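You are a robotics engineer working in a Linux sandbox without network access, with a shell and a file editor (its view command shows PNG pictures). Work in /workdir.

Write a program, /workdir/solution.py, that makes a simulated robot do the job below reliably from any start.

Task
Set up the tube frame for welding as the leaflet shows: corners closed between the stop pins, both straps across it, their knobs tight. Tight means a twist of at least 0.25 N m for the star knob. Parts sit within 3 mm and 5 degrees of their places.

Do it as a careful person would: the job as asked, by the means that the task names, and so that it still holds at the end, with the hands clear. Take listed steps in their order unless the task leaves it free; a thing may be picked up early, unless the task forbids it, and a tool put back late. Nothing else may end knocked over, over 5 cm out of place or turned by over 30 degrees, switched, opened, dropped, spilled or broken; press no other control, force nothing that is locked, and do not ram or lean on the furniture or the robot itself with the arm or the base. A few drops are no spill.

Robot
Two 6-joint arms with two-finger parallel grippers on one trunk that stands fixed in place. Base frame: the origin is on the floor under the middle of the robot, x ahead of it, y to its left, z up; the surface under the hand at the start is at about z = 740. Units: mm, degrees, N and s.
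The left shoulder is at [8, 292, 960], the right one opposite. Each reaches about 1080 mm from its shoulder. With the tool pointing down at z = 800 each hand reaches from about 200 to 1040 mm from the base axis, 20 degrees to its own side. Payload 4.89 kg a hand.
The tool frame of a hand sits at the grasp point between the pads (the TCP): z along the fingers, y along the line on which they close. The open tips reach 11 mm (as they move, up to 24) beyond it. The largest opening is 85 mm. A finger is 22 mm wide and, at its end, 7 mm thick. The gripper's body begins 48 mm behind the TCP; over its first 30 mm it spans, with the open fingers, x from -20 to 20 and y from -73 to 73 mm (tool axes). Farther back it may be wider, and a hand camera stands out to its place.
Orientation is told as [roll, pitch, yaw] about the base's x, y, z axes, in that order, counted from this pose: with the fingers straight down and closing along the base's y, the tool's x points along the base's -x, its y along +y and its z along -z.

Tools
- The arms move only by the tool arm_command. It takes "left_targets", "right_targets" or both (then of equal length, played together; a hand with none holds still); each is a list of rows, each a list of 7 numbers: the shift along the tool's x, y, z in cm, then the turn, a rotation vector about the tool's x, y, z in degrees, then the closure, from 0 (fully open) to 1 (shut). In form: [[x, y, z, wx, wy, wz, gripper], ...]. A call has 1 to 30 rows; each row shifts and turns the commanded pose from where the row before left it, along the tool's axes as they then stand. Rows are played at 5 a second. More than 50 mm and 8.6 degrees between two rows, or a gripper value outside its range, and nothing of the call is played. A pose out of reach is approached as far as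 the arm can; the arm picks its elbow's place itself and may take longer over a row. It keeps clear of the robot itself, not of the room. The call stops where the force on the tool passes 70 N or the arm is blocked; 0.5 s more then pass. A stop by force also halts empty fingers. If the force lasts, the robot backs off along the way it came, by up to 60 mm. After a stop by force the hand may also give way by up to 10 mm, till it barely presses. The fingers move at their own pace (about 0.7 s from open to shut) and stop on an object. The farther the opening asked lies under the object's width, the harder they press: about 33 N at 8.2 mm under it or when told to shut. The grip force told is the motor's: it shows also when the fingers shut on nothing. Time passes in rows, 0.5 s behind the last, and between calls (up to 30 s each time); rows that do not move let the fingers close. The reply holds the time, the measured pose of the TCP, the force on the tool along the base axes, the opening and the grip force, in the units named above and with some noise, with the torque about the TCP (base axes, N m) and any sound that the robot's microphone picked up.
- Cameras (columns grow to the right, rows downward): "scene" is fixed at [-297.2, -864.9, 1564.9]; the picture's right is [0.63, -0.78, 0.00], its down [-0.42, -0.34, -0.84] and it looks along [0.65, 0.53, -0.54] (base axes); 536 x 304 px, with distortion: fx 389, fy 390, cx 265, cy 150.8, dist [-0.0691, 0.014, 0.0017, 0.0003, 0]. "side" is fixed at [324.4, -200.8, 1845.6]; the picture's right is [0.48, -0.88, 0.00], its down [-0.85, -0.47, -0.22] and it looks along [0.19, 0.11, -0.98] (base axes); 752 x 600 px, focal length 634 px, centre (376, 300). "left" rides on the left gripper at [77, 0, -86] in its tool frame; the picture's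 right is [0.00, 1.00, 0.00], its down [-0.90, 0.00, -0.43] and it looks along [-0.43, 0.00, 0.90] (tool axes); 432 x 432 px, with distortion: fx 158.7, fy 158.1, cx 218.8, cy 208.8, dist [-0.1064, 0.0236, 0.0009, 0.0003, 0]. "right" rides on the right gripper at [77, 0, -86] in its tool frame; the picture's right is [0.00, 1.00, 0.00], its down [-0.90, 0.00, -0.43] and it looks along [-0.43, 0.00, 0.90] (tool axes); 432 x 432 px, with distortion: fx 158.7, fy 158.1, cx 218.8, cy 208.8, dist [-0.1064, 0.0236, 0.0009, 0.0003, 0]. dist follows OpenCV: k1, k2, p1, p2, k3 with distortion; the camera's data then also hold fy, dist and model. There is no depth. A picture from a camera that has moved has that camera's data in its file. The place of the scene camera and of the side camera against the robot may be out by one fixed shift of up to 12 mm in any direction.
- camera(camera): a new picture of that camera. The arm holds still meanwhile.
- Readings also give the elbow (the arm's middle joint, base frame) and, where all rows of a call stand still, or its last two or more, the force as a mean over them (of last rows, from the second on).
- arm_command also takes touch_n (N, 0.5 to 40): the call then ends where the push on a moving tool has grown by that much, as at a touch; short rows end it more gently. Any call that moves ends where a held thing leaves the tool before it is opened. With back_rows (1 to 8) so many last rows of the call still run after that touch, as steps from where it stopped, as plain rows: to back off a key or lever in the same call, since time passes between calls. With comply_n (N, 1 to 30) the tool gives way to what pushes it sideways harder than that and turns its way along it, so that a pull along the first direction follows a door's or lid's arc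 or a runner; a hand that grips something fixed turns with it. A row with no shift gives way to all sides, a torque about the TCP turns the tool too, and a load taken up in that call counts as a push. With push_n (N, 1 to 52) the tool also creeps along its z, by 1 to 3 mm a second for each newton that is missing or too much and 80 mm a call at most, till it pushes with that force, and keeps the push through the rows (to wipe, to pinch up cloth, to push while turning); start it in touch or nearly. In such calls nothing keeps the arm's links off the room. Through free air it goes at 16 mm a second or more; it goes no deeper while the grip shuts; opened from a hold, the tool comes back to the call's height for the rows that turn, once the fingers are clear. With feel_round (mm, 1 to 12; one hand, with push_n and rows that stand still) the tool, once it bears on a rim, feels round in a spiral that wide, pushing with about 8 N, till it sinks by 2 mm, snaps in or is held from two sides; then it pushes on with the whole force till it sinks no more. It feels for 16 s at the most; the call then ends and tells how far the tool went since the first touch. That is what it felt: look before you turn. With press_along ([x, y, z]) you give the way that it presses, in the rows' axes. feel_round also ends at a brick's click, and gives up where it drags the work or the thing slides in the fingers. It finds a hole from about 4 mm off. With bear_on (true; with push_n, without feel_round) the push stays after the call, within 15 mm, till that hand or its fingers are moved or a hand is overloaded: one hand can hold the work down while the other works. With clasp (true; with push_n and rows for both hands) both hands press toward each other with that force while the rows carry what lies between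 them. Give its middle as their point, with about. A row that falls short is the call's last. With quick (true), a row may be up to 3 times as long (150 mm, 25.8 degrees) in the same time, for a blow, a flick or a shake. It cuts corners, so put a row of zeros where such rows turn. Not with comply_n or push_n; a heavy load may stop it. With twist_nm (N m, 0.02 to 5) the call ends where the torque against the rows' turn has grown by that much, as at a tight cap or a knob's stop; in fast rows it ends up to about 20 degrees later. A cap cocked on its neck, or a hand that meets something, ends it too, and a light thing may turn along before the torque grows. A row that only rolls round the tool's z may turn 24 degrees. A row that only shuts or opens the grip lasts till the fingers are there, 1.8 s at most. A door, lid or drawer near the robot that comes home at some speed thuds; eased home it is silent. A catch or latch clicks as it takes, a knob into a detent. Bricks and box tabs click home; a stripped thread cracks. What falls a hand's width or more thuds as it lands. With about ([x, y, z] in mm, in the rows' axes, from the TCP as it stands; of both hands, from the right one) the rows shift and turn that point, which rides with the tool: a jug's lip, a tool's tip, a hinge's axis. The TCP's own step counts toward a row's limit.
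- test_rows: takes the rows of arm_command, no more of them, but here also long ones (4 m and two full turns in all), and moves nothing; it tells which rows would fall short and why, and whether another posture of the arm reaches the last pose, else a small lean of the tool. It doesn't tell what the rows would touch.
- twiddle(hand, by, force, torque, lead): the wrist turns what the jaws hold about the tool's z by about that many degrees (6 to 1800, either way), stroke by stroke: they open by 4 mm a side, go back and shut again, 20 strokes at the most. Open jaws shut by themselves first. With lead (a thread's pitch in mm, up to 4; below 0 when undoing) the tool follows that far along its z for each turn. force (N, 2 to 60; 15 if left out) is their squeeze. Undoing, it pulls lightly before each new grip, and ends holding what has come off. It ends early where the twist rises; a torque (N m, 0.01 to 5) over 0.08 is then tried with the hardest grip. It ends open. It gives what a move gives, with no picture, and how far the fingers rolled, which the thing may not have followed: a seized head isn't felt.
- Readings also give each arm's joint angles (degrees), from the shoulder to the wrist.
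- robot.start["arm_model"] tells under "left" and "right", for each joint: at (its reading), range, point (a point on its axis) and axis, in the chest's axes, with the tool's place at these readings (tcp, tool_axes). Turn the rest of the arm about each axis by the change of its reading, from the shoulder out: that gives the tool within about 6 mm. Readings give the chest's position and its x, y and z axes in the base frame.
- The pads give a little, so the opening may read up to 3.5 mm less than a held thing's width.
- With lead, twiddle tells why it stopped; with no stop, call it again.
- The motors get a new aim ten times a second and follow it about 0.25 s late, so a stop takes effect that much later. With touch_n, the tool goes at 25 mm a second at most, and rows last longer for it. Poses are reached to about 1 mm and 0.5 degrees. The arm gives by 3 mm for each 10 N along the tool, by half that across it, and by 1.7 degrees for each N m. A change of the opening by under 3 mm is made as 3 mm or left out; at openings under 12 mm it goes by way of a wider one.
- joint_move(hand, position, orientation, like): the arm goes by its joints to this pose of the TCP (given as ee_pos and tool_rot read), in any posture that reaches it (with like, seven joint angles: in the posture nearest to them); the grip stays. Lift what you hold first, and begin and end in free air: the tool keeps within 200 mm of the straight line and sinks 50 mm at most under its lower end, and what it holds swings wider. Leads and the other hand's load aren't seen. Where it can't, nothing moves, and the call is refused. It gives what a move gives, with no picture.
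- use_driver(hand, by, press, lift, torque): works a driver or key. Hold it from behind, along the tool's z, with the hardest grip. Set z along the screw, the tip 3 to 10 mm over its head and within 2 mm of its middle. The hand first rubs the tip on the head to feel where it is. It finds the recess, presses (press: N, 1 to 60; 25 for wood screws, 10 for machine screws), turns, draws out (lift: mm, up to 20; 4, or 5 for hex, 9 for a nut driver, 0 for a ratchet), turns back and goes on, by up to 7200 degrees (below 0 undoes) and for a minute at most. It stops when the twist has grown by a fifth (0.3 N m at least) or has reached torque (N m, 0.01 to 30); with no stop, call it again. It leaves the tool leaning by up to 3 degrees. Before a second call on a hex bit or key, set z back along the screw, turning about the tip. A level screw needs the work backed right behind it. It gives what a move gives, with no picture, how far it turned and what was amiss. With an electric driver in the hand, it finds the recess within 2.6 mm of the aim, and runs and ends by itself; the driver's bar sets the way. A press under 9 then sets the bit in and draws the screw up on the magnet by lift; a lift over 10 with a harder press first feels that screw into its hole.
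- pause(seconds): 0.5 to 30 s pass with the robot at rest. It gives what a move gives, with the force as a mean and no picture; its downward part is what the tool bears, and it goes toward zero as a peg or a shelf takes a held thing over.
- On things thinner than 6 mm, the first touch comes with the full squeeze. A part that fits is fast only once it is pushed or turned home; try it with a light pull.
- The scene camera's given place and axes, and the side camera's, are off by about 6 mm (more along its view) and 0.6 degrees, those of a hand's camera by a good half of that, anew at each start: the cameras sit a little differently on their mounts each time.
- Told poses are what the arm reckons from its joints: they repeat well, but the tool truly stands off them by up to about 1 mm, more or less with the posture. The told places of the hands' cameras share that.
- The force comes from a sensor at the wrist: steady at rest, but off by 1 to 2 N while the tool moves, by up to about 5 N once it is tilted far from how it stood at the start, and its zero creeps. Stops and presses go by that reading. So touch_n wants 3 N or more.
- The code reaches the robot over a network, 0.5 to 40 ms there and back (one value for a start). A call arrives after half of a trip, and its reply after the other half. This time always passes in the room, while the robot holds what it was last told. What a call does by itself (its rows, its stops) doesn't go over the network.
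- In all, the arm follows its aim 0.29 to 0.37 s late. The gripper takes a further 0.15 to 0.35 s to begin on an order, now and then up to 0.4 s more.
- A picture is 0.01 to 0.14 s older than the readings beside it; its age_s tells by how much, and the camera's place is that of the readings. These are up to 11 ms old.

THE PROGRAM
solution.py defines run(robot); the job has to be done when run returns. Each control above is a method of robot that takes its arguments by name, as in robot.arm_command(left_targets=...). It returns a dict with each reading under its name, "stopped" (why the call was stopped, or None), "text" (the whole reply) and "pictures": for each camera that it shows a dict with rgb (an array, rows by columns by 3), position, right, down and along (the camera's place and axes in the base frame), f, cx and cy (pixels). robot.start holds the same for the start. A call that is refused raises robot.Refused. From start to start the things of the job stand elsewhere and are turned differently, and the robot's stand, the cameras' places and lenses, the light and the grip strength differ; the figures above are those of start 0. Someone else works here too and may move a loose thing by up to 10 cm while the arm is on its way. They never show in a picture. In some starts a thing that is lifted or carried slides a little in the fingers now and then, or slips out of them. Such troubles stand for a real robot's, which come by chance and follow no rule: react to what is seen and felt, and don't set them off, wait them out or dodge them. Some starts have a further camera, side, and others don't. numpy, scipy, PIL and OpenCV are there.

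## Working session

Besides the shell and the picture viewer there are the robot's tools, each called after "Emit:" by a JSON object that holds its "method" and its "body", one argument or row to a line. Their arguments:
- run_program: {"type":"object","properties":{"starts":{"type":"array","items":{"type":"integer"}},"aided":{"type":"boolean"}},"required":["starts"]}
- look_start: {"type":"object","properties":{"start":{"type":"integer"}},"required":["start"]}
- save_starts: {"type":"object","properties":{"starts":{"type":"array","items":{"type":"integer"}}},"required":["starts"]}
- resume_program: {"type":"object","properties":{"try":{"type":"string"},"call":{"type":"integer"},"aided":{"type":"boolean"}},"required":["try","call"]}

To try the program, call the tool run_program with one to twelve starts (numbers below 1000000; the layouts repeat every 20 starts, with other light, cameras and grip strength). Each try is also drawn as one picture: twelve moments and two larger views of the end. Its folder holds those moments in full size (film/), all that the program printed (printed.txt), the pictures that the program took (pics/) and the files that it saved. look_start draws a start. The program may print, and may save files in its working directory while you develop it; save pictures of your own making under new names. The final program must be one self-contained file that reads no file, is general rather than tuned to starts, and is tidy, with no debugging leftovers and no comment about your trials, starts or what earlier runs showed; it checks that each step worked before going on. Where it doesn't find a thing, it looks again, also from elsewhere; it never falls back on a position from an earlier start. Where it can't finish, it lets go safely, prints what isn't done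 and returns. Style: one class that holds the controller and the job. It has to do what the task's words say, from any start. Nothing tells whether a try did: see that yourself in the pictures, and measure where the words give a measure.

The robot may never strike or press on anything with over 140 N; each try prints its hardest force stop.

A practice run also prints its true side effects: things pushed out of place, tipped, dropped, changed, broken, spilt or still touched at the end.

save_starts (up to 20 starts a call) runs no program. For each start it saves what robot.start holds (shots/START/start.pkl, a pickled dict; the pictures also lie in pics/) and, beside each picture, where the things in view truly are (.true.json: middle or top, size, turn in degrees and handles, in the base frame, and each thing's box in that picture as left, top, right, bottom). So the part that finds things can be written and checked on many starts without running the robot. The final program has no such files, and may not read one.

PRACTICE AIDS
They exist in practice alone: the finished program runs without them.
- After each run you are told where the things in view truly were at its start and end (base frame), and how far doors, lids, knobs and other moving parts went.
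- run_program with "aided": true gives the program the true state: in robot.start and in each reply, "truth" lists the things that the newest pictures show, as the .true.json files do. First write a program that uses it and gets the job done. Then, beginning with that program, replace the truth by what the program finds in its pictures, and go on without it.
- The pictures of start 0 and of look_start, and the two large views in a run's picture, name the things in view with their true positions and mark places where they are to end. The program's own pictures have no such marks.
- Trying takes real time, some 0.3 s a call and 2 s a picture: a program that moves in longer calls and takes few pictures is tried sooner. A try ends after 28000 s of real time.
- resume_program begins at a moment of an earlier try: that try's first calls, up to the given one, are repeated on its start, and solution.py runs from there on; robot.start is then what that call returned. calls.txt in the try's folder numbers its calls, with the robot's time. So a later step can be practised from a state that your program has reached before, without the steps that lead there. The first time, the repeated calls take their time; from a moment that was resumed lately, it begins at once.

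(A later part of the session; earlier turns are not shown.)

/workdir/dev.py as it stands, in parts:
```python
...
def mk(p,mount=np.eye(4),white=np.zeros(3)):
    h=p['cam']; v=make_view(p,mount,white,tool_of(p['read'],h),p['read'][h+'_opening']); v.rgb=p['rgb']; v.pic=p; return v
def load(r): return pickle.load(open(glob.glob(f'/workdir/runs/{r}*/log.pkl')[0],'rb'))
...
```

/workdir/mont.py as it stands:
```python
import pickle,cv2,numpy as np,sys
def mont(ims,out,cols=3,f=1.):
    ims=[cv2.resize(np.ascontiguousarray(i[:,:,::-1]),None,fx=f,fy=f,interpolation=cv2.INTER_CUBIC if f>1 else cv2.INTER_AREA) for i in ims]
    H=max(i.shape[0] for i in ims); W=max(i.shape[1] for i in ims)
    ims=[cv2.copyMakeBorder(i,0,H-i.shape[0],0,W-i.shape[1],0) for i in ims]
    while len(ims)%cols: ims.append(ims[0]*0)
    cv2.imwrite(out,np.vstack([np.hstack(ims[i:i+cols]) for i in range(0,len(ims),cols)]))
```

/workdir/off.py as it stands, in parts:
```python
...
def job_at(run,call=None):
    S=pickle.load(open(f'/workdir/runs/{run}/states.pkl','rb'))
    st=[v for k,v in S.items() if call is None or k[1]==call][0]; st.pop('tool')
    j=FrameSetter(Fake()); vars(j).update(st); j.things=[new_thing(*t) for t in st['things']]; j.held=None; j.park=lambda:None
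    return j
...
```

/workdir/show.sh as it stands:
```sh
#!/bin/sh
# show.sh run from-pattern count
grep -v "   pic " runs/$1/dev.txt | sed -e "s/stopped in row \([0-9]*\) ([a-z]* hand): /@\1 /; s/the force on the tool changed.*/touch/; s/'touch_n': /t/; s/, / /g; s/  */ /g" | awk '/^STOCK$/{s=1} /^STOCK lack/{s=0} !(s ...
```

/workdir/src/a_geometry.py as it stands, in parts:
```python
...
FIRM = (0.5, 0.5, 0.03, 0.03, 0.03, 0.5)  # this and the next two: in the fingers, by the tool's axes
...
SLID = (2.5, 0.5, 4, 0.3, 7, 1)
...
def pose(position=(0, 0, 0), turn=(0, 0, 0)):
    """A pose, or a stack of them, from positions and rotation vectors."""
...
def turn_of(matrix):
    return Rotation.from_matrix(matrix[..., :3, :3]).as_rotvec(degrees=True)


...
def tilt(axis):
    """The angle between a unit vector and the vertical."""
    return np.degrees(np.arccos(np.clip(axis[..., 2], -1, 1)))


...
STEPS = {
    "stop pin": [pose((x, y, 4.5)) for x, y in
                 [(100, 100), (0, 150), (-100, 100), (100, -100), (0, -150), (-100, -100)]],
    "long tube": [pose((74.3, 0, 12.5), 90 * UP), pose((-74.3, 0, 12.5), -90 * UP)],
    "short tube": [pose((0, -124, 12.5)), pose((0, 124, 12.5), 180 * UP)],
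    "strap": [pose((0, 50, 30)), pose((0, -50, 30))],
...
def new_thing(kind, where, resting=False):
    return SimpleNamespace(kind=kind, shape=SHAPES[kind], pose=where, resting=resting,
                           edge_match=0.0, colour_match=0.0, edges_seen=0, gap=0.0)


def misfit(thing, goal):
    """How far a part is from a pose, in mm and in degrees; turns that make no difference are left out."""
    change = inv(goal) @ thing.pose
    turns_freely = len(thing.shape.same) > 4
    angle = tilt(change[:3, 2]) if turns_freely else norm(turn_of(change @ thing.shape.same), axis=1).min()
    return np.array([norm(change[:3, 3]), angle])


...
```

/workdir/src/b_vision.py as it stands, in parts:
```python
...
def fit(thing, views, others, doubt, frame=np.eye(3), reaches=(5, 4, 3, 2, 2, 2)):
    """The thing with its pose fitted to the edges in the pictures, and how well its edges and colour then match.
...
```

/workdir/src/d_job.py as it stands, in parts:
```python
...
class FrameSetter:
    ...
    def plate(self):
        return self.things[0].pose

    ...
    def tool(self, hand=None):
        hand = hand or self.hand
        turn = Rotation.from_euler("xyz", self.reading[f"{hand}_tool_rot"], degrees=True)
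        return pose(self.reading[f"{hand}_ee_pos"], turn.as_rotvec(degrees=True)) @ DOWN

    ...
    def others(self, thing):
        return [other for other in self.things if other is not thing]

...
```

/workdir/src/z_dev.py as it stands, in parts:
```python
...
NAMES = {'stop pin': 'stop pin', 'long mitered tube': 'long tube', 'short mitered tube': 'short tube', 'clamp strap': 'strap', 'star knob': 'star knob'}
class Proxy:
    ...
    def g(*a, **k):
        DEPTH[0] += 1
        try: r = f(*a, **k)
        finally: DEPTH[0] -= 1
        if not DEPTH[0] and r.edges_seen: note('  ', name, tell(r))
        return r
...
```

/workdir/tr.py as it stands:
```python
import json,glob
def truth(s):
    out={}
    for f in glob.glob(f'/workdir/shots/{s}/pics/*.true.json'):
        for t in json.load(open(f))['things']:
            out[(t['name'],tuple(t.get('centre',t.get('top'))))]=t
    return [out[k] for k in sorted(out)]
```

```bash
cd /workdir && cat hist.py; python hist.py 021_start8 pin | tail -14; ./show.sh 021_start8 "after call 155" 26
```

```text
from dev import *
r,name=sys.argv[1:3]; last=set()
for p in load(r):
    t={(*x['centre'],x['yaw'],x['tilt']) for x in p['truth'] or [] if name in x['name']}
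    if t-last: print(p['call'],*(t-last)); last|=t
82 (815.0, 111.0, 804.0, -44.0, 0)
89 (815.0, 110.0, 776.0, -44.0, 0)
103 (666.0, 23.0, 792.0, -60.0, 0)
114 (666.0, 23.0, 793.0, -60.0, 0)
116 (714.0, 161.0, 804.0, -45.0, 1)
123 (715.0, 160.0, 776.0, -45.0, 0)
132 (614.0, 111.0, 803.0, -70.0, 0)
139 (615.0, 110.0, 776.0, -70.0, 0)
149 (816.0, -90.0, 803.0, -79.0, 0)
155 (815.0, -90.0, 776.0, -79.0, 0)
164 (715.0, -139.0, 798.0, -72.0, 0)
172 (715.0, -140.0, 778.0, -72.0, 2)
181 (615.0, -89.0, 802.0, -69.0, 0)
187 (615.0, -90.0, 776.0, -69.0, 0)
FILL stop pin [ 0. -150.] after call 155 cpu 50
PLAN 0.1s ('right' 6.1 array([ 0. 0. 26.94]) [(0.0 13.0) (0.0 30.0)] [36 36])
 c 156 t292 r [635.0 -347.8 857.6] [0.1 -0.1 12.9] F [0.4 0.1 0.4] T [-0.01 0.05 0.01] op 36.1 
 fit stop pin [ 634.72 -347.9 766.2 ] yaw -167.1 tilt 0.0 R e0.88 c1.00 n56 | err [-0.28 0.1 0.2 ] yaw -90.0 tilt 0
 c 158 t294 r [634.3 -348.1 820.8] [0.1 0.0 12.9] F [1.1 -0.1 0.7] T [0.01 0.15 0.0] op 36.1 
 c 159 t295 r {t8} [635.2 -348.1 800.3] [0.1 0.0 12.9] F [0.5 -0.1 0.2] T [0.01 0.08 0.01] op 36.1 
 c 160 t297 r {t8} [635.1 -348.0 792.7] [0.1 -0.1 12.9] F [0.7 -0.7 0.7] T [0.09 0.1 0.01] op 36.1 
 c 161 t298 r [635.2 -348.0 792.8] [-0.4 0.1 12.9] F [0.6 -1.0 0.7] T [0.05 0.08 -0.01] op 24.3 
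 fit stop pin [ 634.51 -348.44 766.21] yaw -167.1 tilt 0.4 e0.92 c0.46 n53 | err [-0.49 -0.44 0.21] yaw -90.0 tilt 0
 fit stop pin [ 634.46 -348.44 766.21] yaw -167.1 tilt 0.4 e0.92 c0.46 n53 | err [-0.54 -0.44 0.21] yaw -90.0 tilt 0
HOLD stop pin guess err [-0.19 -0.28 0.21] yaw -90.0 tilt 0 tilt 0.4 => chosen err [-0.49 -0.44 0.21] tilt 0.4
 c 163 t302 r [715.9 -139.4 830.9] [0.2 0.2 29.8] F [0.8 -0.3 -1.2] T [0.04 0.11 0.0] op 24.3 
 fit stop pin [ 715.66 -139.83 804.3 ] yaw -150.2 tilt 0.2 e0.24 c0.44 n64 | err [ 0.66 -0.83 6.3 ] yaw -72.0 tilt 0
 fit stop pin [ 716. -139.08 797.35] yaw -150.2 tilt 1.2 e0.90 c0.86 n62 | err [ 1. -0.08 -0.65] yaw -72.0 tilt 0
HOLD stop pin guess err [ 0.18 -0.8 6.31] yaw -72.0 tilt 0 tilt 0.2 => chosen err [ 1. -0.08 -0.65] tilt 1.2
 fit plate [715.21 9.8 771.39] yaw -0.0 tilt 0.0 e1.00 c0.00 n185
 c 165 t304 r {t10} [715.9 -140.4 829.3] [0.0 1.0 30.3] F [0.6 -0.6 -1.0] T [0.08 0.07 0.01] op 24.3 
 c 166 t306 r {t4} [715.2 -140.4 825.4] [0.2 1.5 29.8] F [0.9 0.3 -0.4] T [-0.05 0.1 0.0] op 24.3 @7 touch
 c 167 t314 r {'push_n': 18 'feel_round': 4 'press_along': [-0.026176948307873153 -0.0034894552561646965 0.9996512347210411]} [717.0 -139.8 812.8] [0.2 1.8 29.8] F [-0.3 -0.4 -3.6] T [-0.03 
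 c 168 t316 r {t22} [716.5 -139.5 809.9] [-0.1 1.4 29.8] F [-4.5 -1.5 10.1] T [-0.05 0.15 -0.01] op 24.3 
 c 169 t317 r [716.5 -139.5 809.8] [-0.1 1.4 29.8] F [-2.9 -1.3 5.2] T [0.0 0.1 0.0] op 24.3 
 c 170 t318 r [716.5 -139.5 809.8] [-0.1 1.4 29.8] F [0.2 -0.2 0.5] T [0.03 0.02 0.0] op 36.1 
 c 171 t320 r [716.4 -139.7 871.6] [-0.1 1.3 29.8] F [1.2 -0.4 -0.4] T [0.07 0.16 0.0] op 36.1 
 fit stop pin [ 716.53 -139.61 776.23] yaw -150.2 tilt 0.0 R e0.92 c1.00 n56 | err [ 1.53 0.39 -1.77] yaw -72.0 tilt 2
FILL stop pin [-100. -100.] after call 172 cpu 50
PLAN 0.0s ('right' 6.2 array([ 0. 0. 26.94]) [(0.0 6.0) (0.0 30.0)] [36 36])
 c 173 t323 r [575.6 -348.7 858.0] [0.2 0.0 6.2] F [1.2 -0.1 0.4] T [0.01 0.17 0.0] op 36.1 
```

```bash
cd /workdir && python hist.py 021_start16 tube | tail -14; python hist.py 021_start16 strap | tail; grep -E "FILL|gaps|SETBACK|PLAN" runs/021_start16/dev.txt | sed -n '/call 233/,$p' | cut -c1-150
```

```text
201 (789.0, 61.0, 784.0, 90.0, 0)
208 (677.0, 350.0, 753.0, 3.0, 0)
210 (641.0, 60.0, 828.0, -90.0, 0)
217 (641.0, 59.0, 784.0, -90.0, 0)
224 (602.0, 406.0, 753.0, 178.0, 0)
227 (715.0, -99.0, 825.0, 0.0, 2)
233 (790.0, 61.0, 784.0, 90.0, 0) (717.0, -65.0, 784.0, 0.0, 0)
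240 (617.0, 529.0, 753.0, 127.0, 0)
242 (715.0, 219.0, 826.0, -180.0, 0)
250 (790.0, 60.0, 784.0, 90.0, 0) (714.0, 184.0, 784.0, 180.0, 0)
271 (717.0, -65.0, 784.0, 1.0, 0)
327 (717.0, -65.0, 785.0, 1.0, 0)
329 (715.0, -99.0, 826.0, 0.0, 1)
335 (640.0, 60.0, 784.0, -90.0, 0) (715.0, -64.0, 784.0, 0.0, 0)
3 (716.0, -258.0, 745.0, -94.0, 0) (774.0, -237.0, 745.0, -89.0, 0)
271 (745.0, -15.0, 795.0, -162.0, 168)
291 (715.0, 110.0, 839.0, -180.0, 179)
297 (715.0, 110.0, 803.0, 180.0, 178)
307 (715.0, 10.0, 840.0, -180.0, 0)
313 (715.0, 10.0, 802.0, 180.0, 0)
430 (715.0, 110.0, 802.0, 179.0, 180)
FILL short tube [  0. 124.] after call 233 cpu 117
PLAN 0.1s ('left', 10.3, array([-29.  ,   0.  ,  14.94]), [(0.0, -53.0), (0.0, -0.0)], [36, 36])
STOCK lacking [] gaps [0.4, 1.0, 1.0, 0.6]
FILL strap [ 0. 50.] after call 256 cpu 119
PLAN 0.0s ('right', 12.1, array([ 0.  ,  0.  , 20.47]), [(0.0, 91.0), (0.0, -0.0)], [37, 37])
SETBACK the strap was dropped for a test
STOCK lacking [] gaps [0.5, 1.9, 1.8, 0.7]
FILL long tube [-74.3   0. ] after call 275 cpu 123
PLAN 0.0s None
FILL short tube [   0. -124.] after call 275 cpu 123
PLAN 0.0s None
STOCK lacking [] gaps [0.2, 1.4, 1.4, 0.6]
FILL strap [ 0. 50.] after call 282 cpu 125
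PLAN 0.0s ('left', 9.2, array([-1.78,  0.  , 20.4 ]), [(7.0, 18.0), (5.0, -0.0)], [37, 37])
FILL strap [  0. -50.] after call 297 cpu 125
PLAN 0.0s ('right', 12.1, array([ 0.  ,  0.  , 20.47]), [(0.0, 86.0), (0.0, -0.0)], [37, 37])
STOCK lacking [] gaps [0.2, 1.4, 1.4, 0.7]
FILL short tube [   0. -124.] after call 320 cpu 127
PLAN 0.1s ('left', 6.9, array([29.  ,  0.  , 19.94]), [(0.0, 1.0), (0.0, -0.0)], [36, 36])
STOCK lacking [] gaps [0.6, 0.5, 0.3, 0.6]
FILL star knob [ 0. 50.] after call 341 cpu 130
PLAN 0.1s ('right', 8.8, array([ 0.  ,  0.  , 16.81]), [(0.0, 99.0), (0.0, 60.0)], [48, 48])
SETBACK the star knob was dropped for a test
STOCK lacking ['star knob'] gaps [0.7, 0.6, 0.7]
STOCK lacking ['star knob'] gaps [0.8, 0.9, 0.5, 0.8]
STOCK lacking [] gaps [0.7, 0.7, 0.5, 0.7]
FILL star knob [ 0. 50.] after call 400 cpu 175
PLAN 0.0s ('right', 17.9, array([-5.13,  0.  , 24.13]), [(37.0, -81.0), (15.0, 60.0)], [48, 48])
FILL star knob [  0. -50.] after call 430 cpu 176
PLAN 0.0s ('right', 6.5, array([ 0.  ,  0.  , 16.81]), [(0.0, 35.0), (0.0, 60.0)], [48, 48])
STOCK lacking [] gaps [0.5, 0.5, 0.4, 0.5]
```

```bash
cd /workdir && python - <<'E'
import pickle,numpy as np
np.set_printoptions(suppress=True,precision=2)
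M=pickle.load(open('runs/021_start8/moves.pkl','rb'))
for m in M:
    if m[0] in (167,168,169):
        print(m[0],len(m[2]['right_targets']),np.array(m[2]['right_targets'])[:,:3].sum(0),m[4][:3,3],m[5][:3,3]); print(m[7]['text'][:420].replace('\n',' | '))
E
grep -h "feel_round" runs/02[01]_*/dev.txt | grep -o "F \[.*" | cut -c1-200 | head -12
```

```text
167 8 [-0.  0. -0.] [ 715.2 -140.4  825.4] [ 717.  -139.8  812.8]
time_s: 314.1 | left_ee_pos: [501.0, 560.1, 1029.6] | left_tool_rot: [0.0, -0.1, -0.1] | left_contact_force: [-0.5, -0.1, -0.1] | left_mean force: [-0.34, -0.02, 0.06] | left_wrist_torque: [0.0, -0.06, 0.01] | left_opening: 36.1 | left_finger_force: 0.2 | left_joint angles: [-34.5, -4.5, 0.0, 111.1, 106.8, 89.9, -34.6] | left_elbow: [35.9, 394.9, 1384.1] | right_ee_pos: [717.0, -139.8, 812.8] | right_tool_rot: [0.2, 1.8, 29.8] | right_conta
168 6 [0.11 0.04 1.1 ] [ 715.61 -140.08  801.8 ] [ 716.5 -139.5  809.9]
time_s: 315.9 | left_ee_pos: [500.7, 560.1, 1029.8] | left_tool_rot: [0.0, -0.2, -0.1] | left_contact_force: [-0.4, -0.1, 0.3] | left_wrist_torque: [0.0, -0.04, 0.01] | left_opening: 36.1 | left_finger_force: 0.0 | left_joint angles: [-34.5, -4.5, 0.0, 111.1, 106.8, 89.9, -34.6] | left_elbow: [35.9, 394.9, 1384.1] | right_ee_pos: [716.5, -139.5, 809.9] | right_tool_rot: [-0.1, 1.4, 29.8] | right_contact_force: [-4.5, -1.5, 10.1] | right_wri
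169 1 [ 0.01 -0.   -0.3 ] [ 716.5  -139.5   812.93] [ 716.5 -139.5  809.8]
time_s: 316.8 | left_ee_pos: [500.8, 560.1, 1029.7] | left_tool_rot: [0.0, -0.1, -0.1] | left_contact_force: [-0.2, -0.2, 0.0] | left_wrist_torque: [0.02, -0.01, 0.01] | left_opening: 36.1 | left_finger_force: 0.0 | left_joint angles: [-34.5, -4.5, 0.0, 111.1, 106.8, 89.9, -34.6] | left_elbow: [35.9, 394.9, 1384.1] | right_ee_pos: [716.5, -139.5, 809.8] | right_tool_rot: [-0.1, 1.4, 29.8] | right_contact_force: [-2.9, -1.3, 5.2] | right_wri
F [-0.8, 0.0, 1.1] T [0.0, -0.12, 0.01] op 24.5 stopped in row 8 (right hand): it sank and bears again, or is held fro {'the right tool went since the first touch': [-0.2, -0.1, -9.6]}
F [-1.0, -0.7, 2.5] T [0.02, -0.03, 0.01] op 24.8 stopped in row 8 (right hand): it sank and bears again, or is held fro {'the right tool went since the first touch': [-0.5, -0.4, -14.1]}
F [0.4, 0.0, 1.0] T [-0.01, 0.03, 0.0] op 24.8 stopped in row 8 (right hand): it sank and bears again, or is held fro {'the right tool went since the first touch': [-0.2, 0.0, -8.1]}
F [-0.4, 0.0, 1.7] T [-0.02, -0.06, 0.0] op 24.8 stopped in row 8 (right hand): it sank and bears again, or is held fro {'the right tool went since the first touch': [-0.3, -0.1, -11.8]}
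F [-0.9, -0.3, 1.6] T [-0.02, -0.08, 0.02] op 24.8 stopped in row 8 (right hand): it sank and bears again, or is held fro {'the right tool went since the first touch': [-0.3, -0.1, -11.4]}
F [0.0, 0.9, 0.0] T [-0.14, 0.18, 0.07] op 26.0 stopped in row 8 (right hand): it sank and bears again, or is held fro {'the right tool went since the first touch': [-0.2, -0.7, -19.7]}
F [-0.3, 0.5, -0.6] T [-0.05, -0.11, -0.02] op 26.0 stopped in row 8 (right hand): it sank and bears again, or is held fro {'the right tool went since the first touch': [-0.3, -0.1, -19.5]}
F [0.6, 0.5, 0.0] T [-0.19, 0.07, 0.02] op 25.0 stopped in row 8 (right hand): it sank and bears again, or is held fro {'the right tool went since the first touch': [-0.3, -1.6, -12.0]}
F [1.1, 1.5, 0.6] T [-0.14, 0.16, 0.03] op 25.0 stopped in row 8 (right hand): it sank and bears again, or is held fro {'the right tool went since the first touch': [0.1, -0.2, -9.5]}
F [1.6, 1.2, 0.6] T [-0.16, 0.27, 0.0] op 25.0 stopped in row 8 (right hand): it sank and bears again, or is held fro {'the right tool went since the first touch': [0.0, 0.3, -11.8]}
F [0.2, 0.3, 0.0] T [-0.12, 0.1, -0.02] op 25.0 stopped in row 8 (right hand): it sank and bears again, or is held fro {'the right tool went since the first touch': [0.1, -0.1, -15.4]}
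F [-0.8, 1.1, 1.5] T [-0.14, 0.0, 0.04] op 24.3 stopped in row 8 (right hand): it sank and bears again, or is held fro {'the right tool went since the first touch': [-0.3, 0.1, -11.4]}
```

```bash
cd /workdir && cat dev.py off.py; sed -n 1,60p t23.py
```

```text
import pickle, time, glob, json, sys, os
for _f in sorted(glob.glob('/workdir/src/[a-c]_*.py')): exec(compile(open(_f).read(),_f,'exec'))
from mont import mont
from tr import truth
np.set_printoptions(suppress=True,precision=2,linewidth=190)
def tool_of(read,h): return pose(read[h+'_ee_pos'],Rotation.from_euler('xyz',read[h+'_tool_rot'],degrees=True).as_rotvec(degrees=True))@DOWN
def mk(p,mount=np.eye(4),white=np.zeros(3)):
    h=p['cam']; v=make_view(p,mount,white,tool_of(p['read'],h),p['read'][h+'_opening']); v.rgb=p['rgb']; v.pic=p; return v
def load(r): return pickle.load(open(glob.glob(f'/workdir/runs/{r}*/log.pkl')[0],'rb'))
def draw(v,things,centre=None,half=60,f=4,base=None,col=(0,255,0),g=1):
    im=v.rgb if base is None else np.repeat((base*255).astype(np.uint8)[...,None],3,2)
    im=(255*(im/255)**g).astype(np.uint8)
    c=np.array([216,216]) if centre is None else np.round(project(v,np.array(centre,float))).astype(int)
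    c=np.clip(c,half,432-half); o=c-half
    im=cv2.resize(np.ascontiguousarray(im[o[1]:o[1]+2*half,o[0]:o[0]+2*half]),None,fx=f,fy=f,interpolation=cv2.INTER_CUBIC)
    for t in things:
        m=t.shape; sight=transform(inv(t.pose),v.camera[None,:3,3])-m.points
        facing=dot(sight[:,None],m.normals)>0; bend=dot(m.normals[:,0],m.normals[:,1])
        k=(facing[:,0]!=facing[:,1])|(facing.all(1)&((bend<.65)|(bend>.9999)))
        P=transform(t.pose,m.points[k]); P=P[in_sight(v,P,[t])]
        for u in ((project(v,P)-o+.5)*f-.5): cv2.circle(im,tuple(np.round(u).astype(int).tolist()),1 if f>2 else 0,getattr(t,'col',col),-1)
    return im
NAMES={'stop pin':'stop pin','long mitered tube':'long tube','short mitered tube':'short tube','clamp strap':'strap','star knob':'star knob','leaflet':'leaflet'}
def yaw(m): return np.degrees(np.arctan2(m[1,0],m[0,0]))
def views_of(r):
    d=glob.glob(f'/workdir/runs/{r}')[0]; L=pickle.load(open(d+'/log.pkl','rb')); M,W,pl=pickle.load(open(d+'/cal.pkl','rb'))
    return [mk(p,M[p['cam']],W[p['cam']]) for p in L],pl
def drawm(v,t,others=(),half=60,f=4,reach=2,g=1):
    im=draw(v,[],t.pose[:3,3],half,f,g=g); c=np.clip(np.round(project(v,t.pose[:3,3])).astype(int),half,432-half); o=c-half
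    P,A,off,px,cl=match_edges(t,v,list(others),reach)
    for p,a,d,x,k in zip(P,A,off,px,cl):
        u=np.round(((project(v,p)-o+.5)*f-.5)).astype(int).tolist(); w=np.round(((project(v,p+a*d)-o+.5)*f-.5)).astype(int).tolist()
        cv2.circle(im,u,1,(0,255,0) if k>.5 else (255,0,0),-1)
        if k>.5: cv2.line(im,u,w,(255,255,0) if abs(d/x)>.8 else (0,255,0),1)
    return im
def true_thing(x):
    k=NAMES[x['name']]; return new_thing(k,pose((*x['centre'][:2],np.mean(x['foot_top_z'])),x['yaw']*UP))
from dev import *
exec(compile(open('/workdir/src/d_job.py').read(),'d_job','exec'))
class Fake:
    Refused=KeyError
    start=pickle.load(open('/workdir/shots/0/start.pkl','rb'))
    def test_rows(s,**k): return {'text':'every row is in reach'}
def job_at(run,call=None):
    S=pickle.load(open(f'/workdir/runs/{run}/states.pkl','rb'))
    st=[v for k,v in S.items() if call is None or k[1]==call][0]; st.pop('tool')
    j=FrameSetter(Fake()); vars(j).update(st); j.things=[new_thing(*t) for t in st['things']]; j.held=None; j.park=lambda:None
    return j
def layout(j,name,extra=()):
    im=np.full((760,1260,3),255,np.uint8)
    def px(P):
        q=transform(inv(j.plate),P); return np.c_[630-q[:,1],490-q[:,0]].round().astype(np.int32)
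    col={'plate':(150,150,150),'block':(120,180,220),'stop pin':(0,200,220),'long tube':(200,100,0),'short tube':(200,140,40),'strap':(0,0,220),'star knob':(0,0,0),'leaflet':(200,200,200),'tin':(0,160,0)}
    for t in j.things:
        P=transform(t.pose,rectangle(125,175,0) if t.kind=='plate' else t.shape.points)
        cv2.polylines(im,[cv2.convexHull(px(P))],True,col[t.kind],2)
    for s in (1,-1): cv2.polylines(im,[px(transform(j.plate,rectangle(145,13,0)+(0,125*s,0)))],True,(150,150,150),1)
    for P in extra:
        for u in px(P): cv2.circle(im,u.tolist(),1,(255,0,255),-1)
    if name: cv2.imwrite(name,im)
    return im
from off import *
rng=np.random.default_rng(1)
for kind,states in (('star knob',(50,90,180)),('stop pin',(0,90,180))):
  for st in states:
    res=[]
    for n in range(14):
        j=job_at('012_start12',357 if kind=='star knob' else 127)
        k=[t for t in j.things if t.kind==kind and j.goal_of(t) is None][0]; O=j.others(k)
        R=spin(rng.uniform(0,360))@pose(turn=(st,0,0)); sk=transform(R,k.shape.points)
        while 1:
            p=np.array([rng.uniform(-150,170),rng.uniform(-400,100),0]); on=abs(p[0])<125 and abs(p[1])<175
            p[2]=(0 if on else -32)-sk[:,2].min(); k.pose=j.plate@pose(p)@R
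            if clearance(O,transform(k.pose,k.shape.skin)+.5*UP).min()>0: break
        goal=[g for kk,g in j.open_steps() if kk==kind][0]
        pl=j.plan([k],j.plate@moved(goal,9*UP*(kind=='star knob'))@k.shape.same,j.plate[2,3]); r='D'
        if not pl:
            for lean in [l for l in k.shape.leans if l<=max(st-20,0)]:
                pl=j.plan([k],j.lay_bys(k.shape,lean,O,(k.pose[:3,3]+j.plate[:3,3])/2),j.table); r='L%d'%lean
                if pl: break
        res.append('%s:%d/%d,w%d'%(r,*[tilt(-(q@pl.grip)[:3,2]) for q in pl.poses],pl.width) if pl else 'NONE(%d,%d)'%tuple(p[:2]))
    print(kind,st,*res)
```

```bash
cd /workdir && cat > t25.py <<'E'
from off import *
for d in ['021_start8']+[os.path.basename(x) for x in sorted(glob.glob('runs/020_*'))]+['014_start5','014_start1','014_start2']:
    S=pickle.load(open(f'runs/{d}/states.pkl','rb'))
    call=int([l for l in open(f'runs/{d}/dev.txt') if l.startswith('FILL long')][0].split()[-3])
    j=job_at(d,call); L=[p for p in load(d+'/') if p['call']<=call][-3:] if 0 else [p for p in pickle.load(open(f'runs/{d}/log.pkl','rb')) if p['call']<=call][-3:]
    V=[mk(p,j.mount[p['cam']],j.white[p['cam']]) for p in L]
    out=[]
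    for t in j.things:
        if t.kind=='stop pin':
            f=fit(t,V,j.others(t),(5,5,3,.05,.05,10)); g=min(STEPS['stop pin'],key=lambda g:misfit(f,j.plate@g)[0])
            out.append('%4.1f/%4.1f'%((inv(j.plate@g)@f.pose)[2,3],norm((inv(j.plate@g)@f.pose)[:2,3])))
    print(d,*out)
E
python t25.py
```

```text
021_start8 -1.5/ 0.3 -1.6/ 0.5 -1.3/ 0.3 -1.8/ 0.6  0.8/ 1.3 -1.3/ 0.2
020_start10 -0.6/ 0.3 -0.5/ 0.2 -0.7/ 0.3 -1.0/ 0.6 -1.0/ 0.7 -1.0/ 0.6
020_start11 -0.4/ 0.8 -0.7/ 0.2 -0.7/ 0.3 -0.7/ 0.2 -0.6/ 0.3 -0.7/ 0.3
020_start14 -0.9/ 0.3 -0.8/ 0.3 -0.3/ 0.3 -0.9/ 0.2 -1.0/ 0.2 -0.2/ 0.3
020_start16 -0.6/ 0.2 -0.3/ 0.3 -0.5/ 0.5 -0.4/ 0.4 -0.3/ 0.5 -0.6/ 0.3
020_start17 -1.0/ 0.5 -1.1/ 0.7 -0.7/ 0.4 -1.6/ 0.3 -1.2/ 0.1 -0.6/ 0.5
020_start19 -0.6/ 0.4 -0.7/ 0.3 -0.6/ 0.3 -0.9/ 0.4 -0.9/ 0.2 -0.5/ 0.2
020_start8 -1.4/ 0.2 -1.2/ 0.2 -1.0/ 0.2 -1.4/ 0.5 -1.0/ 0.6 -1.0/ 0.5
014_start5 -0.7/ 0.3 -0.8/ 0.0 -0.8/ 0.2 -0.2/ 0.2 -0.1/ 0.1  0.1/ 0.3
014_start1 -0.9/ 0.3 -1.2/ 0.1 -1.0/ 0.1 -1.1/ 0.1 -0.7/ 0.3 -0.6/ 0.3
014_start2 -0.0/ 0.2  0.0/ 0.4 -0.0/ 0.5  0.3/ 0.6  0.5/ 0.6  0.0/ 0.5
```

```bash
cd /workdir && cat > t26.py <<'E'
from off import *
SUNK=(1,0.5,4,0.3,0.4,1)
for d in sorted(glob.glob('runs/02[01]_*')+glob.glob('runs/01[46]_*')):
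    L=pickle.load(open(d+'/log.pkl','rb')); M,W,pl=pickle.load(open(d+'/cal.pkl','rb'))
    for p in L:
        if not p['held']: continue
        v=mk(p,M[p['cam']],W[p['cam']]); k,h=p['held']; g=new_thing(k,v.tool@h)
        if g.pose[2,3]<795: continue
        T=[x for x in p['truth'] if NAMES.get(x['name'])==k]
        if not T: continue
        x=min(T,key=lambda x:norm(g.pose[:3,3]-x['centre']))
        tt=min(x['tilt'],180-x['tilt']); gt=tilt(g.pose[:3,2]); gt=min(gt,180-gt)
        if norm(g.pose[:3,3]-x['centre'])<2 and abs(tt-gt)<1.6: continue
        O=[new_thing(*t) for t in p['things']]; s=''
        for D in (SUNK,SLID):
            f=fit(g,[v],O,D,v.tool[:3,:3],(12,9,6,4,3,2,2,2)); s+=' | %s t%.1f e%.2f'%(np.round(f.pose[:3,3]-x['centre'],1),tilt(f.pose[:3,2]),f.edge_match)
        print(d[5:],p['call'],k[:7],np.round((x['centre']-g.pose[:3,3])@v.tool[:3,:3],1),'g%.1f'%gt,'true',x['tilt'],s)
E
python t26.py | sed 's/  */ /g'
```

```text
014_start1 179 long tu [99.9 -0.5 26.7] g0.5 true 14 | [ 2.2 -99.9 25.6] t0.5 e0.39 | [ 1.8 -99.9 25.6] t7.2 e0.16
014_start12 91 stop pi [-1.4 -0.5 1.5] g0.4 true 0 | [-0.7 0.1 0.5] t0.6 e0.76 | [-0.4 0.3 0.3] t1.3 e0.69
014_start2 177 long tu [0.8 0.6 3.6] g0.2 true 0 | [-0.8 -0.7 1.6] t0.2 e0.94 | [-0.8 -0.5 1.5] t0.4 e0.96
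014_start2 225 short t [ 0.4 -0.2 2.4] g0.1 true 3 | [ 1.2 -0.1 3.3] t0.3 e0.93 | [ 0.3 -0. -0.1] t3.6 e1.00
014_start2 306 star kn [ 0.7 -0.8 2. ] g0.3 true 1 | [-0.4 0.7 0.7] t0.2 e0.93 | [-0.1 1.2 0.3] t2.2 e0.94
014_start5 92 stop pi [-1.7 -0. 1.1] g0.1 true 0 | [-0.4 -0.5 0.4] t0.3 e0.76 | [-0.4 -0.4 0.5] t1.2 e0.76
014_start9 61 stop pi [-0. 0.5 3.3] g0.1 true 0 | [0.7 0. 0.7] t0.3 e0.81 | [ 0.8 -0. 0.9] t1.2 e0.77
014_start9 95 stop pi [-0.1 0.2 7.3] g0.3 true 0 | [-0.2 0.1 0.9] t0.2 e0.83 | [0. 0.3 0.9] t1.5 e0.82
016_start13 139 stop pi [-0. 0.2 2.3] g0.5 true 1 | [ 0.6 -0.3 -0.3] t0.7 e0.85 | [ 0.6 -0.3 0. ] t1.9 e0.88
016_start13 361 strap [-1.4 0.4 2.5] g0.3 true 179 | [-0.1 -0.6 1.2] t0.3 e0.99 | [ 0. -0.5 0.7] t0.5 e1.00
016_start14 165 stop pi [-0.7 0.3 2.8] g0.3 true 0 | [-0.1 0.1 0.5] t0.2 e0.83 | [-0. 0.1 0.6] t1.0 e0.82
016_start15 243 stop pi [ 0.5 -0.3 1.8] g0.3 true 5 | [-0.4 -0. -0.9] t0.5 e0.68 | [-0.8 0.6 1.5] t5.5 e0.70
016_start15 289 stop pi [-0.5 -1.7 1. ] g0.4 true 0 | [-0.1 1.7 0.3] t0.6 e0.89 | [-0. 1.7 0.5] t1.6 e0.88
016_start15 392 stop pi [-1.2 -0.6 -0.2] g0.1 true 3 | [-1.2 -0.4 -0.7] t0.2 e0.83 | [-1.4 -0.4 -1.1] t0.5 e0.83
016_start8 186 stop pi [-0.4 0.5 0. ] g0.3 true 11 | [-1.4 -3.5 -2.5] t0.3 e0.89 | [ 0.3 -0.4 0.1] t10.8 e0.93
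020_start14 305 star kn [ 0.5 0.2 -5.1] g0.2 true 0 | [-0. -0.1 0.5] t0.6 e0.78 | [ 0.5 0.8 -0.5] t2.3 e0.84
020_start16 77 stop pi [0.2 0.7 3.7] g0.1 true 0 | [ 0.4 -0.9 0.4] t0.2 e0.86 | [ 0.6 -1. 0.5] t1.4 e0.85
020_start16 139 stop pi [-1.6 -0.2 1.4] g0.4 true 1 | [-0.8 -0.1 0.1] t0.7 e0.93 | [-0.6 0.1 0.1] t1.5 e0.90
020_start17 220 stop pi [-0.9 0.7 1.4] g0.3 true 2 | [-1.1 -0. 1.4] t0.3 e0.77 | [-0.4 0.6 1. ] t1.6 e0.79
020_start17 359 strap [-0.5 0.9 2.2] g0.4 true 0 | [-0.1 -0.8 -0.1] t0.3 e1.00 | [ 0. -0.8 -0.2] t0.6 e1.00
020_start19 209 short t [0.4 0.4 1.4] g0.3 true 2 | [ 0.8 -0.5 2.8] t0.4 e0.82 | [-0.3 -0.4 0.2] t2.7 e0.86
020_start19 247 strap [-0.9 -0.1 3.4] g0.3 true 0 | [-1.6 0.1 2.1] t0.3 e1.00 | [-1.6 0.1 2.2] t0.6 e0.99
020_start19 309 star kn [ 0.8 -0.5 -3.5] g0.2 true 0 | [-0.3 0.2 0.9] t0.5 e0.82 | [ 1.2 0.3 -0.4] t2.6 e0.85
020_start8 229 short t [-0.2 -0.5 3.7] g0.4 true 5 | [-0.8 -0.8 5.4] t0.5 e0.62 | [ 0.3 -0.5 1. ] t4.6 e0.92
020_start8 266 strap [-0.5 -0.7 2.7] g0.1 true 0 | [-1.5 0.5 2. ] t0.0 e0.94 | [-1.5 0.5 2.2] t1.3 e0.92
021_start10 288 short t [0.1 0.4 3.1] g0.1 true 4 | [ 1.4 -0.1 3.8] t0.3 e0.84 | [-0. -0. 0.8] t3.9 e0.96
021_start11 414 strap [ 0.7 -0.3 -0.1] g0.3 true 2 | [ 0.6 0.1 -0.3] t0.3 e0.92 | [ 0.6 0.1 -0.3] t0.3 e0.92
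021_start14 62 stop pi [-1.2 -0.2 2.6] g0.2 true 0 | [-0.6 0.5 0.1] t0.1 e0.90 | [-0.8 0.6 0.6] t1.1 e0.91
021_start14 230 short t [ 0.2 -0.6 4.6] g0.3 true 7 | [-0.5 0.2 7.4] t0.4 e0.56 | [ 0.1 -0.3 1. ] t6.7 e0.96
021_start14 301 strap [0.3 0.1 0.1] g0.2 true 3 | [ 0. -0.3 -0.4] t0.2 e0.97 | [-0. -0.3 -0.4] t0.4 e0.96
021_start16 143 stop pi [-1.7 0.4 1.6] g0.3 true 0 | [-0.6 -0.3 0.3] t0.4 e0.90 | [-0.4 -0.2 0.2] t1.2 e0.88
021_start16 158 stop pi [-2.3 0.3 1.3] g0.3 true 1 | [-0.3 -0.8 0.2] t0.4 e0.93 | [-0.2 -0.7 0.2] t1.5 e0.91
021_start16 210 long tu [0.4 1. 3.6] g0.1 true 0 | [-1. -0.6 1.8] t0.2 e0.72 | [-1. -0.4 2.5] t0.8 e0.73
021_start16 227 short t [ 0.7 -0.2 2.7] g0.3 true 2 | [-1. -0.2 3.2] t0.2 e0.77 | [-0.1 -0.4 1.9] t1.8 e0.79
021_start16 410 star kn [-1.6 -0.3 1.5] g0.2 true 2 | [-1.2 -2.1 1.4] t0.1 e0.91 | [-0.9 -1.6 1.2] t1.2 e0.94
021_start8 164 stop pi [-0.3 0.8 6.3] g0.2 true 0 | [ 0.7 -0.2 -0.6] t0.2 e0.89 | [ 1. -0.1 -0.6] t1.2 e0.90
021_start8 239 short t [0.9 0.9 3.1] g0.2 true 5 | [-2.2 0.4 4.7] t0.2 e0.69 | [ 0.3 -0. 0.9] t5.0 e0.93
021_start8 348 star kn [0.5 0.3 0.2] g0.1 true 5 | [ 1.2 0.4 -1. ] t0.2 e0.91 | [ 1. 0.2 -0.8] t1.3 e0.91
021_start8 350 star kn [ 0.2 1.1 -0.6] g0.1 true 5 | [ 1. 0.4 -1.5] t0.3 e0.86 | [ 0.9 0.3 -1.4] t1.2 e0.88
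```

```bash
cd /workdir && cat > t27.py <<'E'
from off import *
SUNK=(1,0.5,4,0.3,0.4,1)
R=[]
for d in sorted(glob.glob('runs/02[01]_*')+glob.glob('runs/01[46]_*')):
    L=pickle.load(open(d+'/log.pkl','rb')); M,W,pl=pickle.load(open(d+'/cal.pkl','rb'))
    for p in L:
        if not p['held']: continue
        v=mk(p,M[p['cam']],W[p['cam']]); k,h=p['held']; g=new_thing(k,v.tool@h)
        if g.pose[2,3]<799: continue
        T=[x for x in p['truth'] if NAMES.get(x['name'])==k]
        if not T: continue
        x=min(T,key=lambda x:norm(g.pose[:3,3]-x['centre']))
        if norm(g.pose[:3,3]-x['centre'])>20: continue
        O=[new_thing(*t) for t in p['things']]; A=v.tool[:3,:3]
        F=[fit(g,[v],O,FIRM,A,(2,2,2))]+[fit(g,[v],O,D,A,(12,9,6,4,3,2,2,2)) for D in (SUNK,SLID)]
        R.append((d[5:],p['call'],k,g.pose,v.tool,x,[(f.pose,f.edge_match) for f in F]))
pickle.dump(R,open('holds.pkl','wb'))
E
python t27.py; cat > t28.py <<'E'
from dev import *
R=pickle.load(open('holds.pkl','rb'))
for kind in STEPS:
    rows=[]
    for d,c,k,g,tool,x,F in R:
        if k!=kind: continue
        A=tool[:3,:3]; mv=norm(g[:3,3]-x['centre']); tt=min(x['tilt'],180-x['tilt'])
        rows.append([mv,tt,*[norm((f[:3,3]-x['centre'])[:2]) for f,e in F],*[(f[2,3]-x['centre'][2]) for f,e in F],*[e for f,e in F],(turn_of(F[2][0]@inv(g))@A)[1],*((F[2][0][:3,3]-g[:3,3])@A)[[0,2]]])
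    r=np.array(rows); still=(r[:,0]<1.5)&(r[:,1]<2)
    print(kind,len(r),still.sum(),' cols: xy err x3, z err x3, match x3, tilt, dx, dz')
    print('  mean',r[still,2:].mean(0)); print('  sd  ',r[still,2:].std(0)); print('  max ',np.abs(r[still,2:]).max(0))
    print('  slid',r[~still,2:].mean(0)); print('  max ',np.abs(r[~still,2:]).max(0))
E
python t28.py
```

```text
stop pin 152 94  cols: xy err x3, z err x3, match x3, tilt, dx, dz
  mean [ 0.64  0.67  0.73  0.65 -0.12  0.03  0.85  0.85  0.85 -1.23 -0.8   0.66]
  sd   [0.3  0.38 0.4  0.43 0.43 0.48 0.06 0.06 0.07 0.66 0.43 0.5 ]
  max  [1.36 1.62 2.07 1.41 1.16 1.19 0.94 0.96 0.95 3.27 1.65 1.59]
  slid [ 1.1   0.86  0.83  1.52  0.16  0.34  0.8   0.84  0.84 -1.15 -0.89  1.21]
  max  [ 2.03  3.78  1.85  7.27  2.55  1.54  0.94  0.97  0.96 10.5   1.86  6.95]
long tube 46 43  cols: xy err x3, z err x3, match x3, tilt, dx, dz
  mean [ 0.57  0.61  0.74  0.01  0.03 -0.83  0.81  0.81  0.83  0.48  0.2   0.85]
  sd   [0.3  0.32 0.37 0.37 0.44 0.86 0.09 0.1  0.09 0.87 0.31 0.81]
  max  [1.35 1.4  1.66 0.86 1.37 2.84 1.   0.98 0.99 2.55 0.87 2.84]
  slid [ 1.34  1.37  1.42  2.54  1.42  1.53  0.5   0.81  0.82 -0.42  0.27  1.01]
  max  [1.86 1.86 2.15 3.61 1.75 2.52 0.82 0.94 0.96 0.74 0.55 2.09]
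short tube 44 37  cols: xy err x3, z err x3, match x3, tilt, dx, dz
  mean [ 0.56  0.61  0.7   0.    0.61  0.07  0.9   0.91  0.91 -0.57  0.18 -0.07]
  sd   [0.31 0.35 0.45 0.39 0.51 0.53 0.07 0.07 0.06 0.54 0.46 0.6 ]
  max  [1.42 1.55 2.16 0.75 1.92 1.54 1.   1.   1.   2.28 1.54 2.12]
  slid [ 0.82  1.2   0.35  2.98  4.37  0.8   0.58  0.75  0.92 -3.97  0.43  2.18]
  max  [1.79 2.23 0.61 4.56 7.37 1.9  0.78 0.93 1.   6.36 1.16 3.58]
strap 63 55  cols: xy err x3, z err x3, match x3, tilt, dx, dz
  mean [ 0.56  0.65  0.67 -0.09  0.2   0.26  0.95  0.97  0.98 -0.58  0.06 -0.35]
  sd   [0.29 0.4  0.44 0.41 0.63 0.74 0.06 0.07 0.03 0.69 0.46 0.74]
  max  [1.29 2.19 2.26 0.95 1.57 1.9  1.   1.   1.   1.8  1.24 2.09]
  slid [ 1.05  0.99  0.99  1.37  0.64  0.57  0.86  0.97  0.97 -0.44 -0.03  0.81]
  max  [1.75 1.61 1.65 3.35 2.09 2.18 0.99 1.   1.   1.37 1.48 2.4 ]
star knob 43 36  cols: xy err x3, z err x3, match x3, tilt, dx, dz
  mean [ 0.64  0.54  0.71 -0.1   0.37 -0.28  0.85  0.85  0.86 -1.97 -0.44  0.18]
  sd   [0.34 0.26 0.44 0.42 0.46 0.44 0.05 0.06 0.05 0.37 0.38 0.37]
  max  [1.38 1.18 2.07 1.04 1.4  1.18 0.93 0.93 0.95 2.61 1.18 0.95]
  slid [ 1.04  1.04  1.24 -0.89  0.19 -0.29  0.74  0.87  0.9  -1.2  -0.3  -0.59]
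  max  [1.91 2.36 1.85 5.06 1.48 1.41 0.94 0.93 0.94 2.63 0.5  4.59]
```

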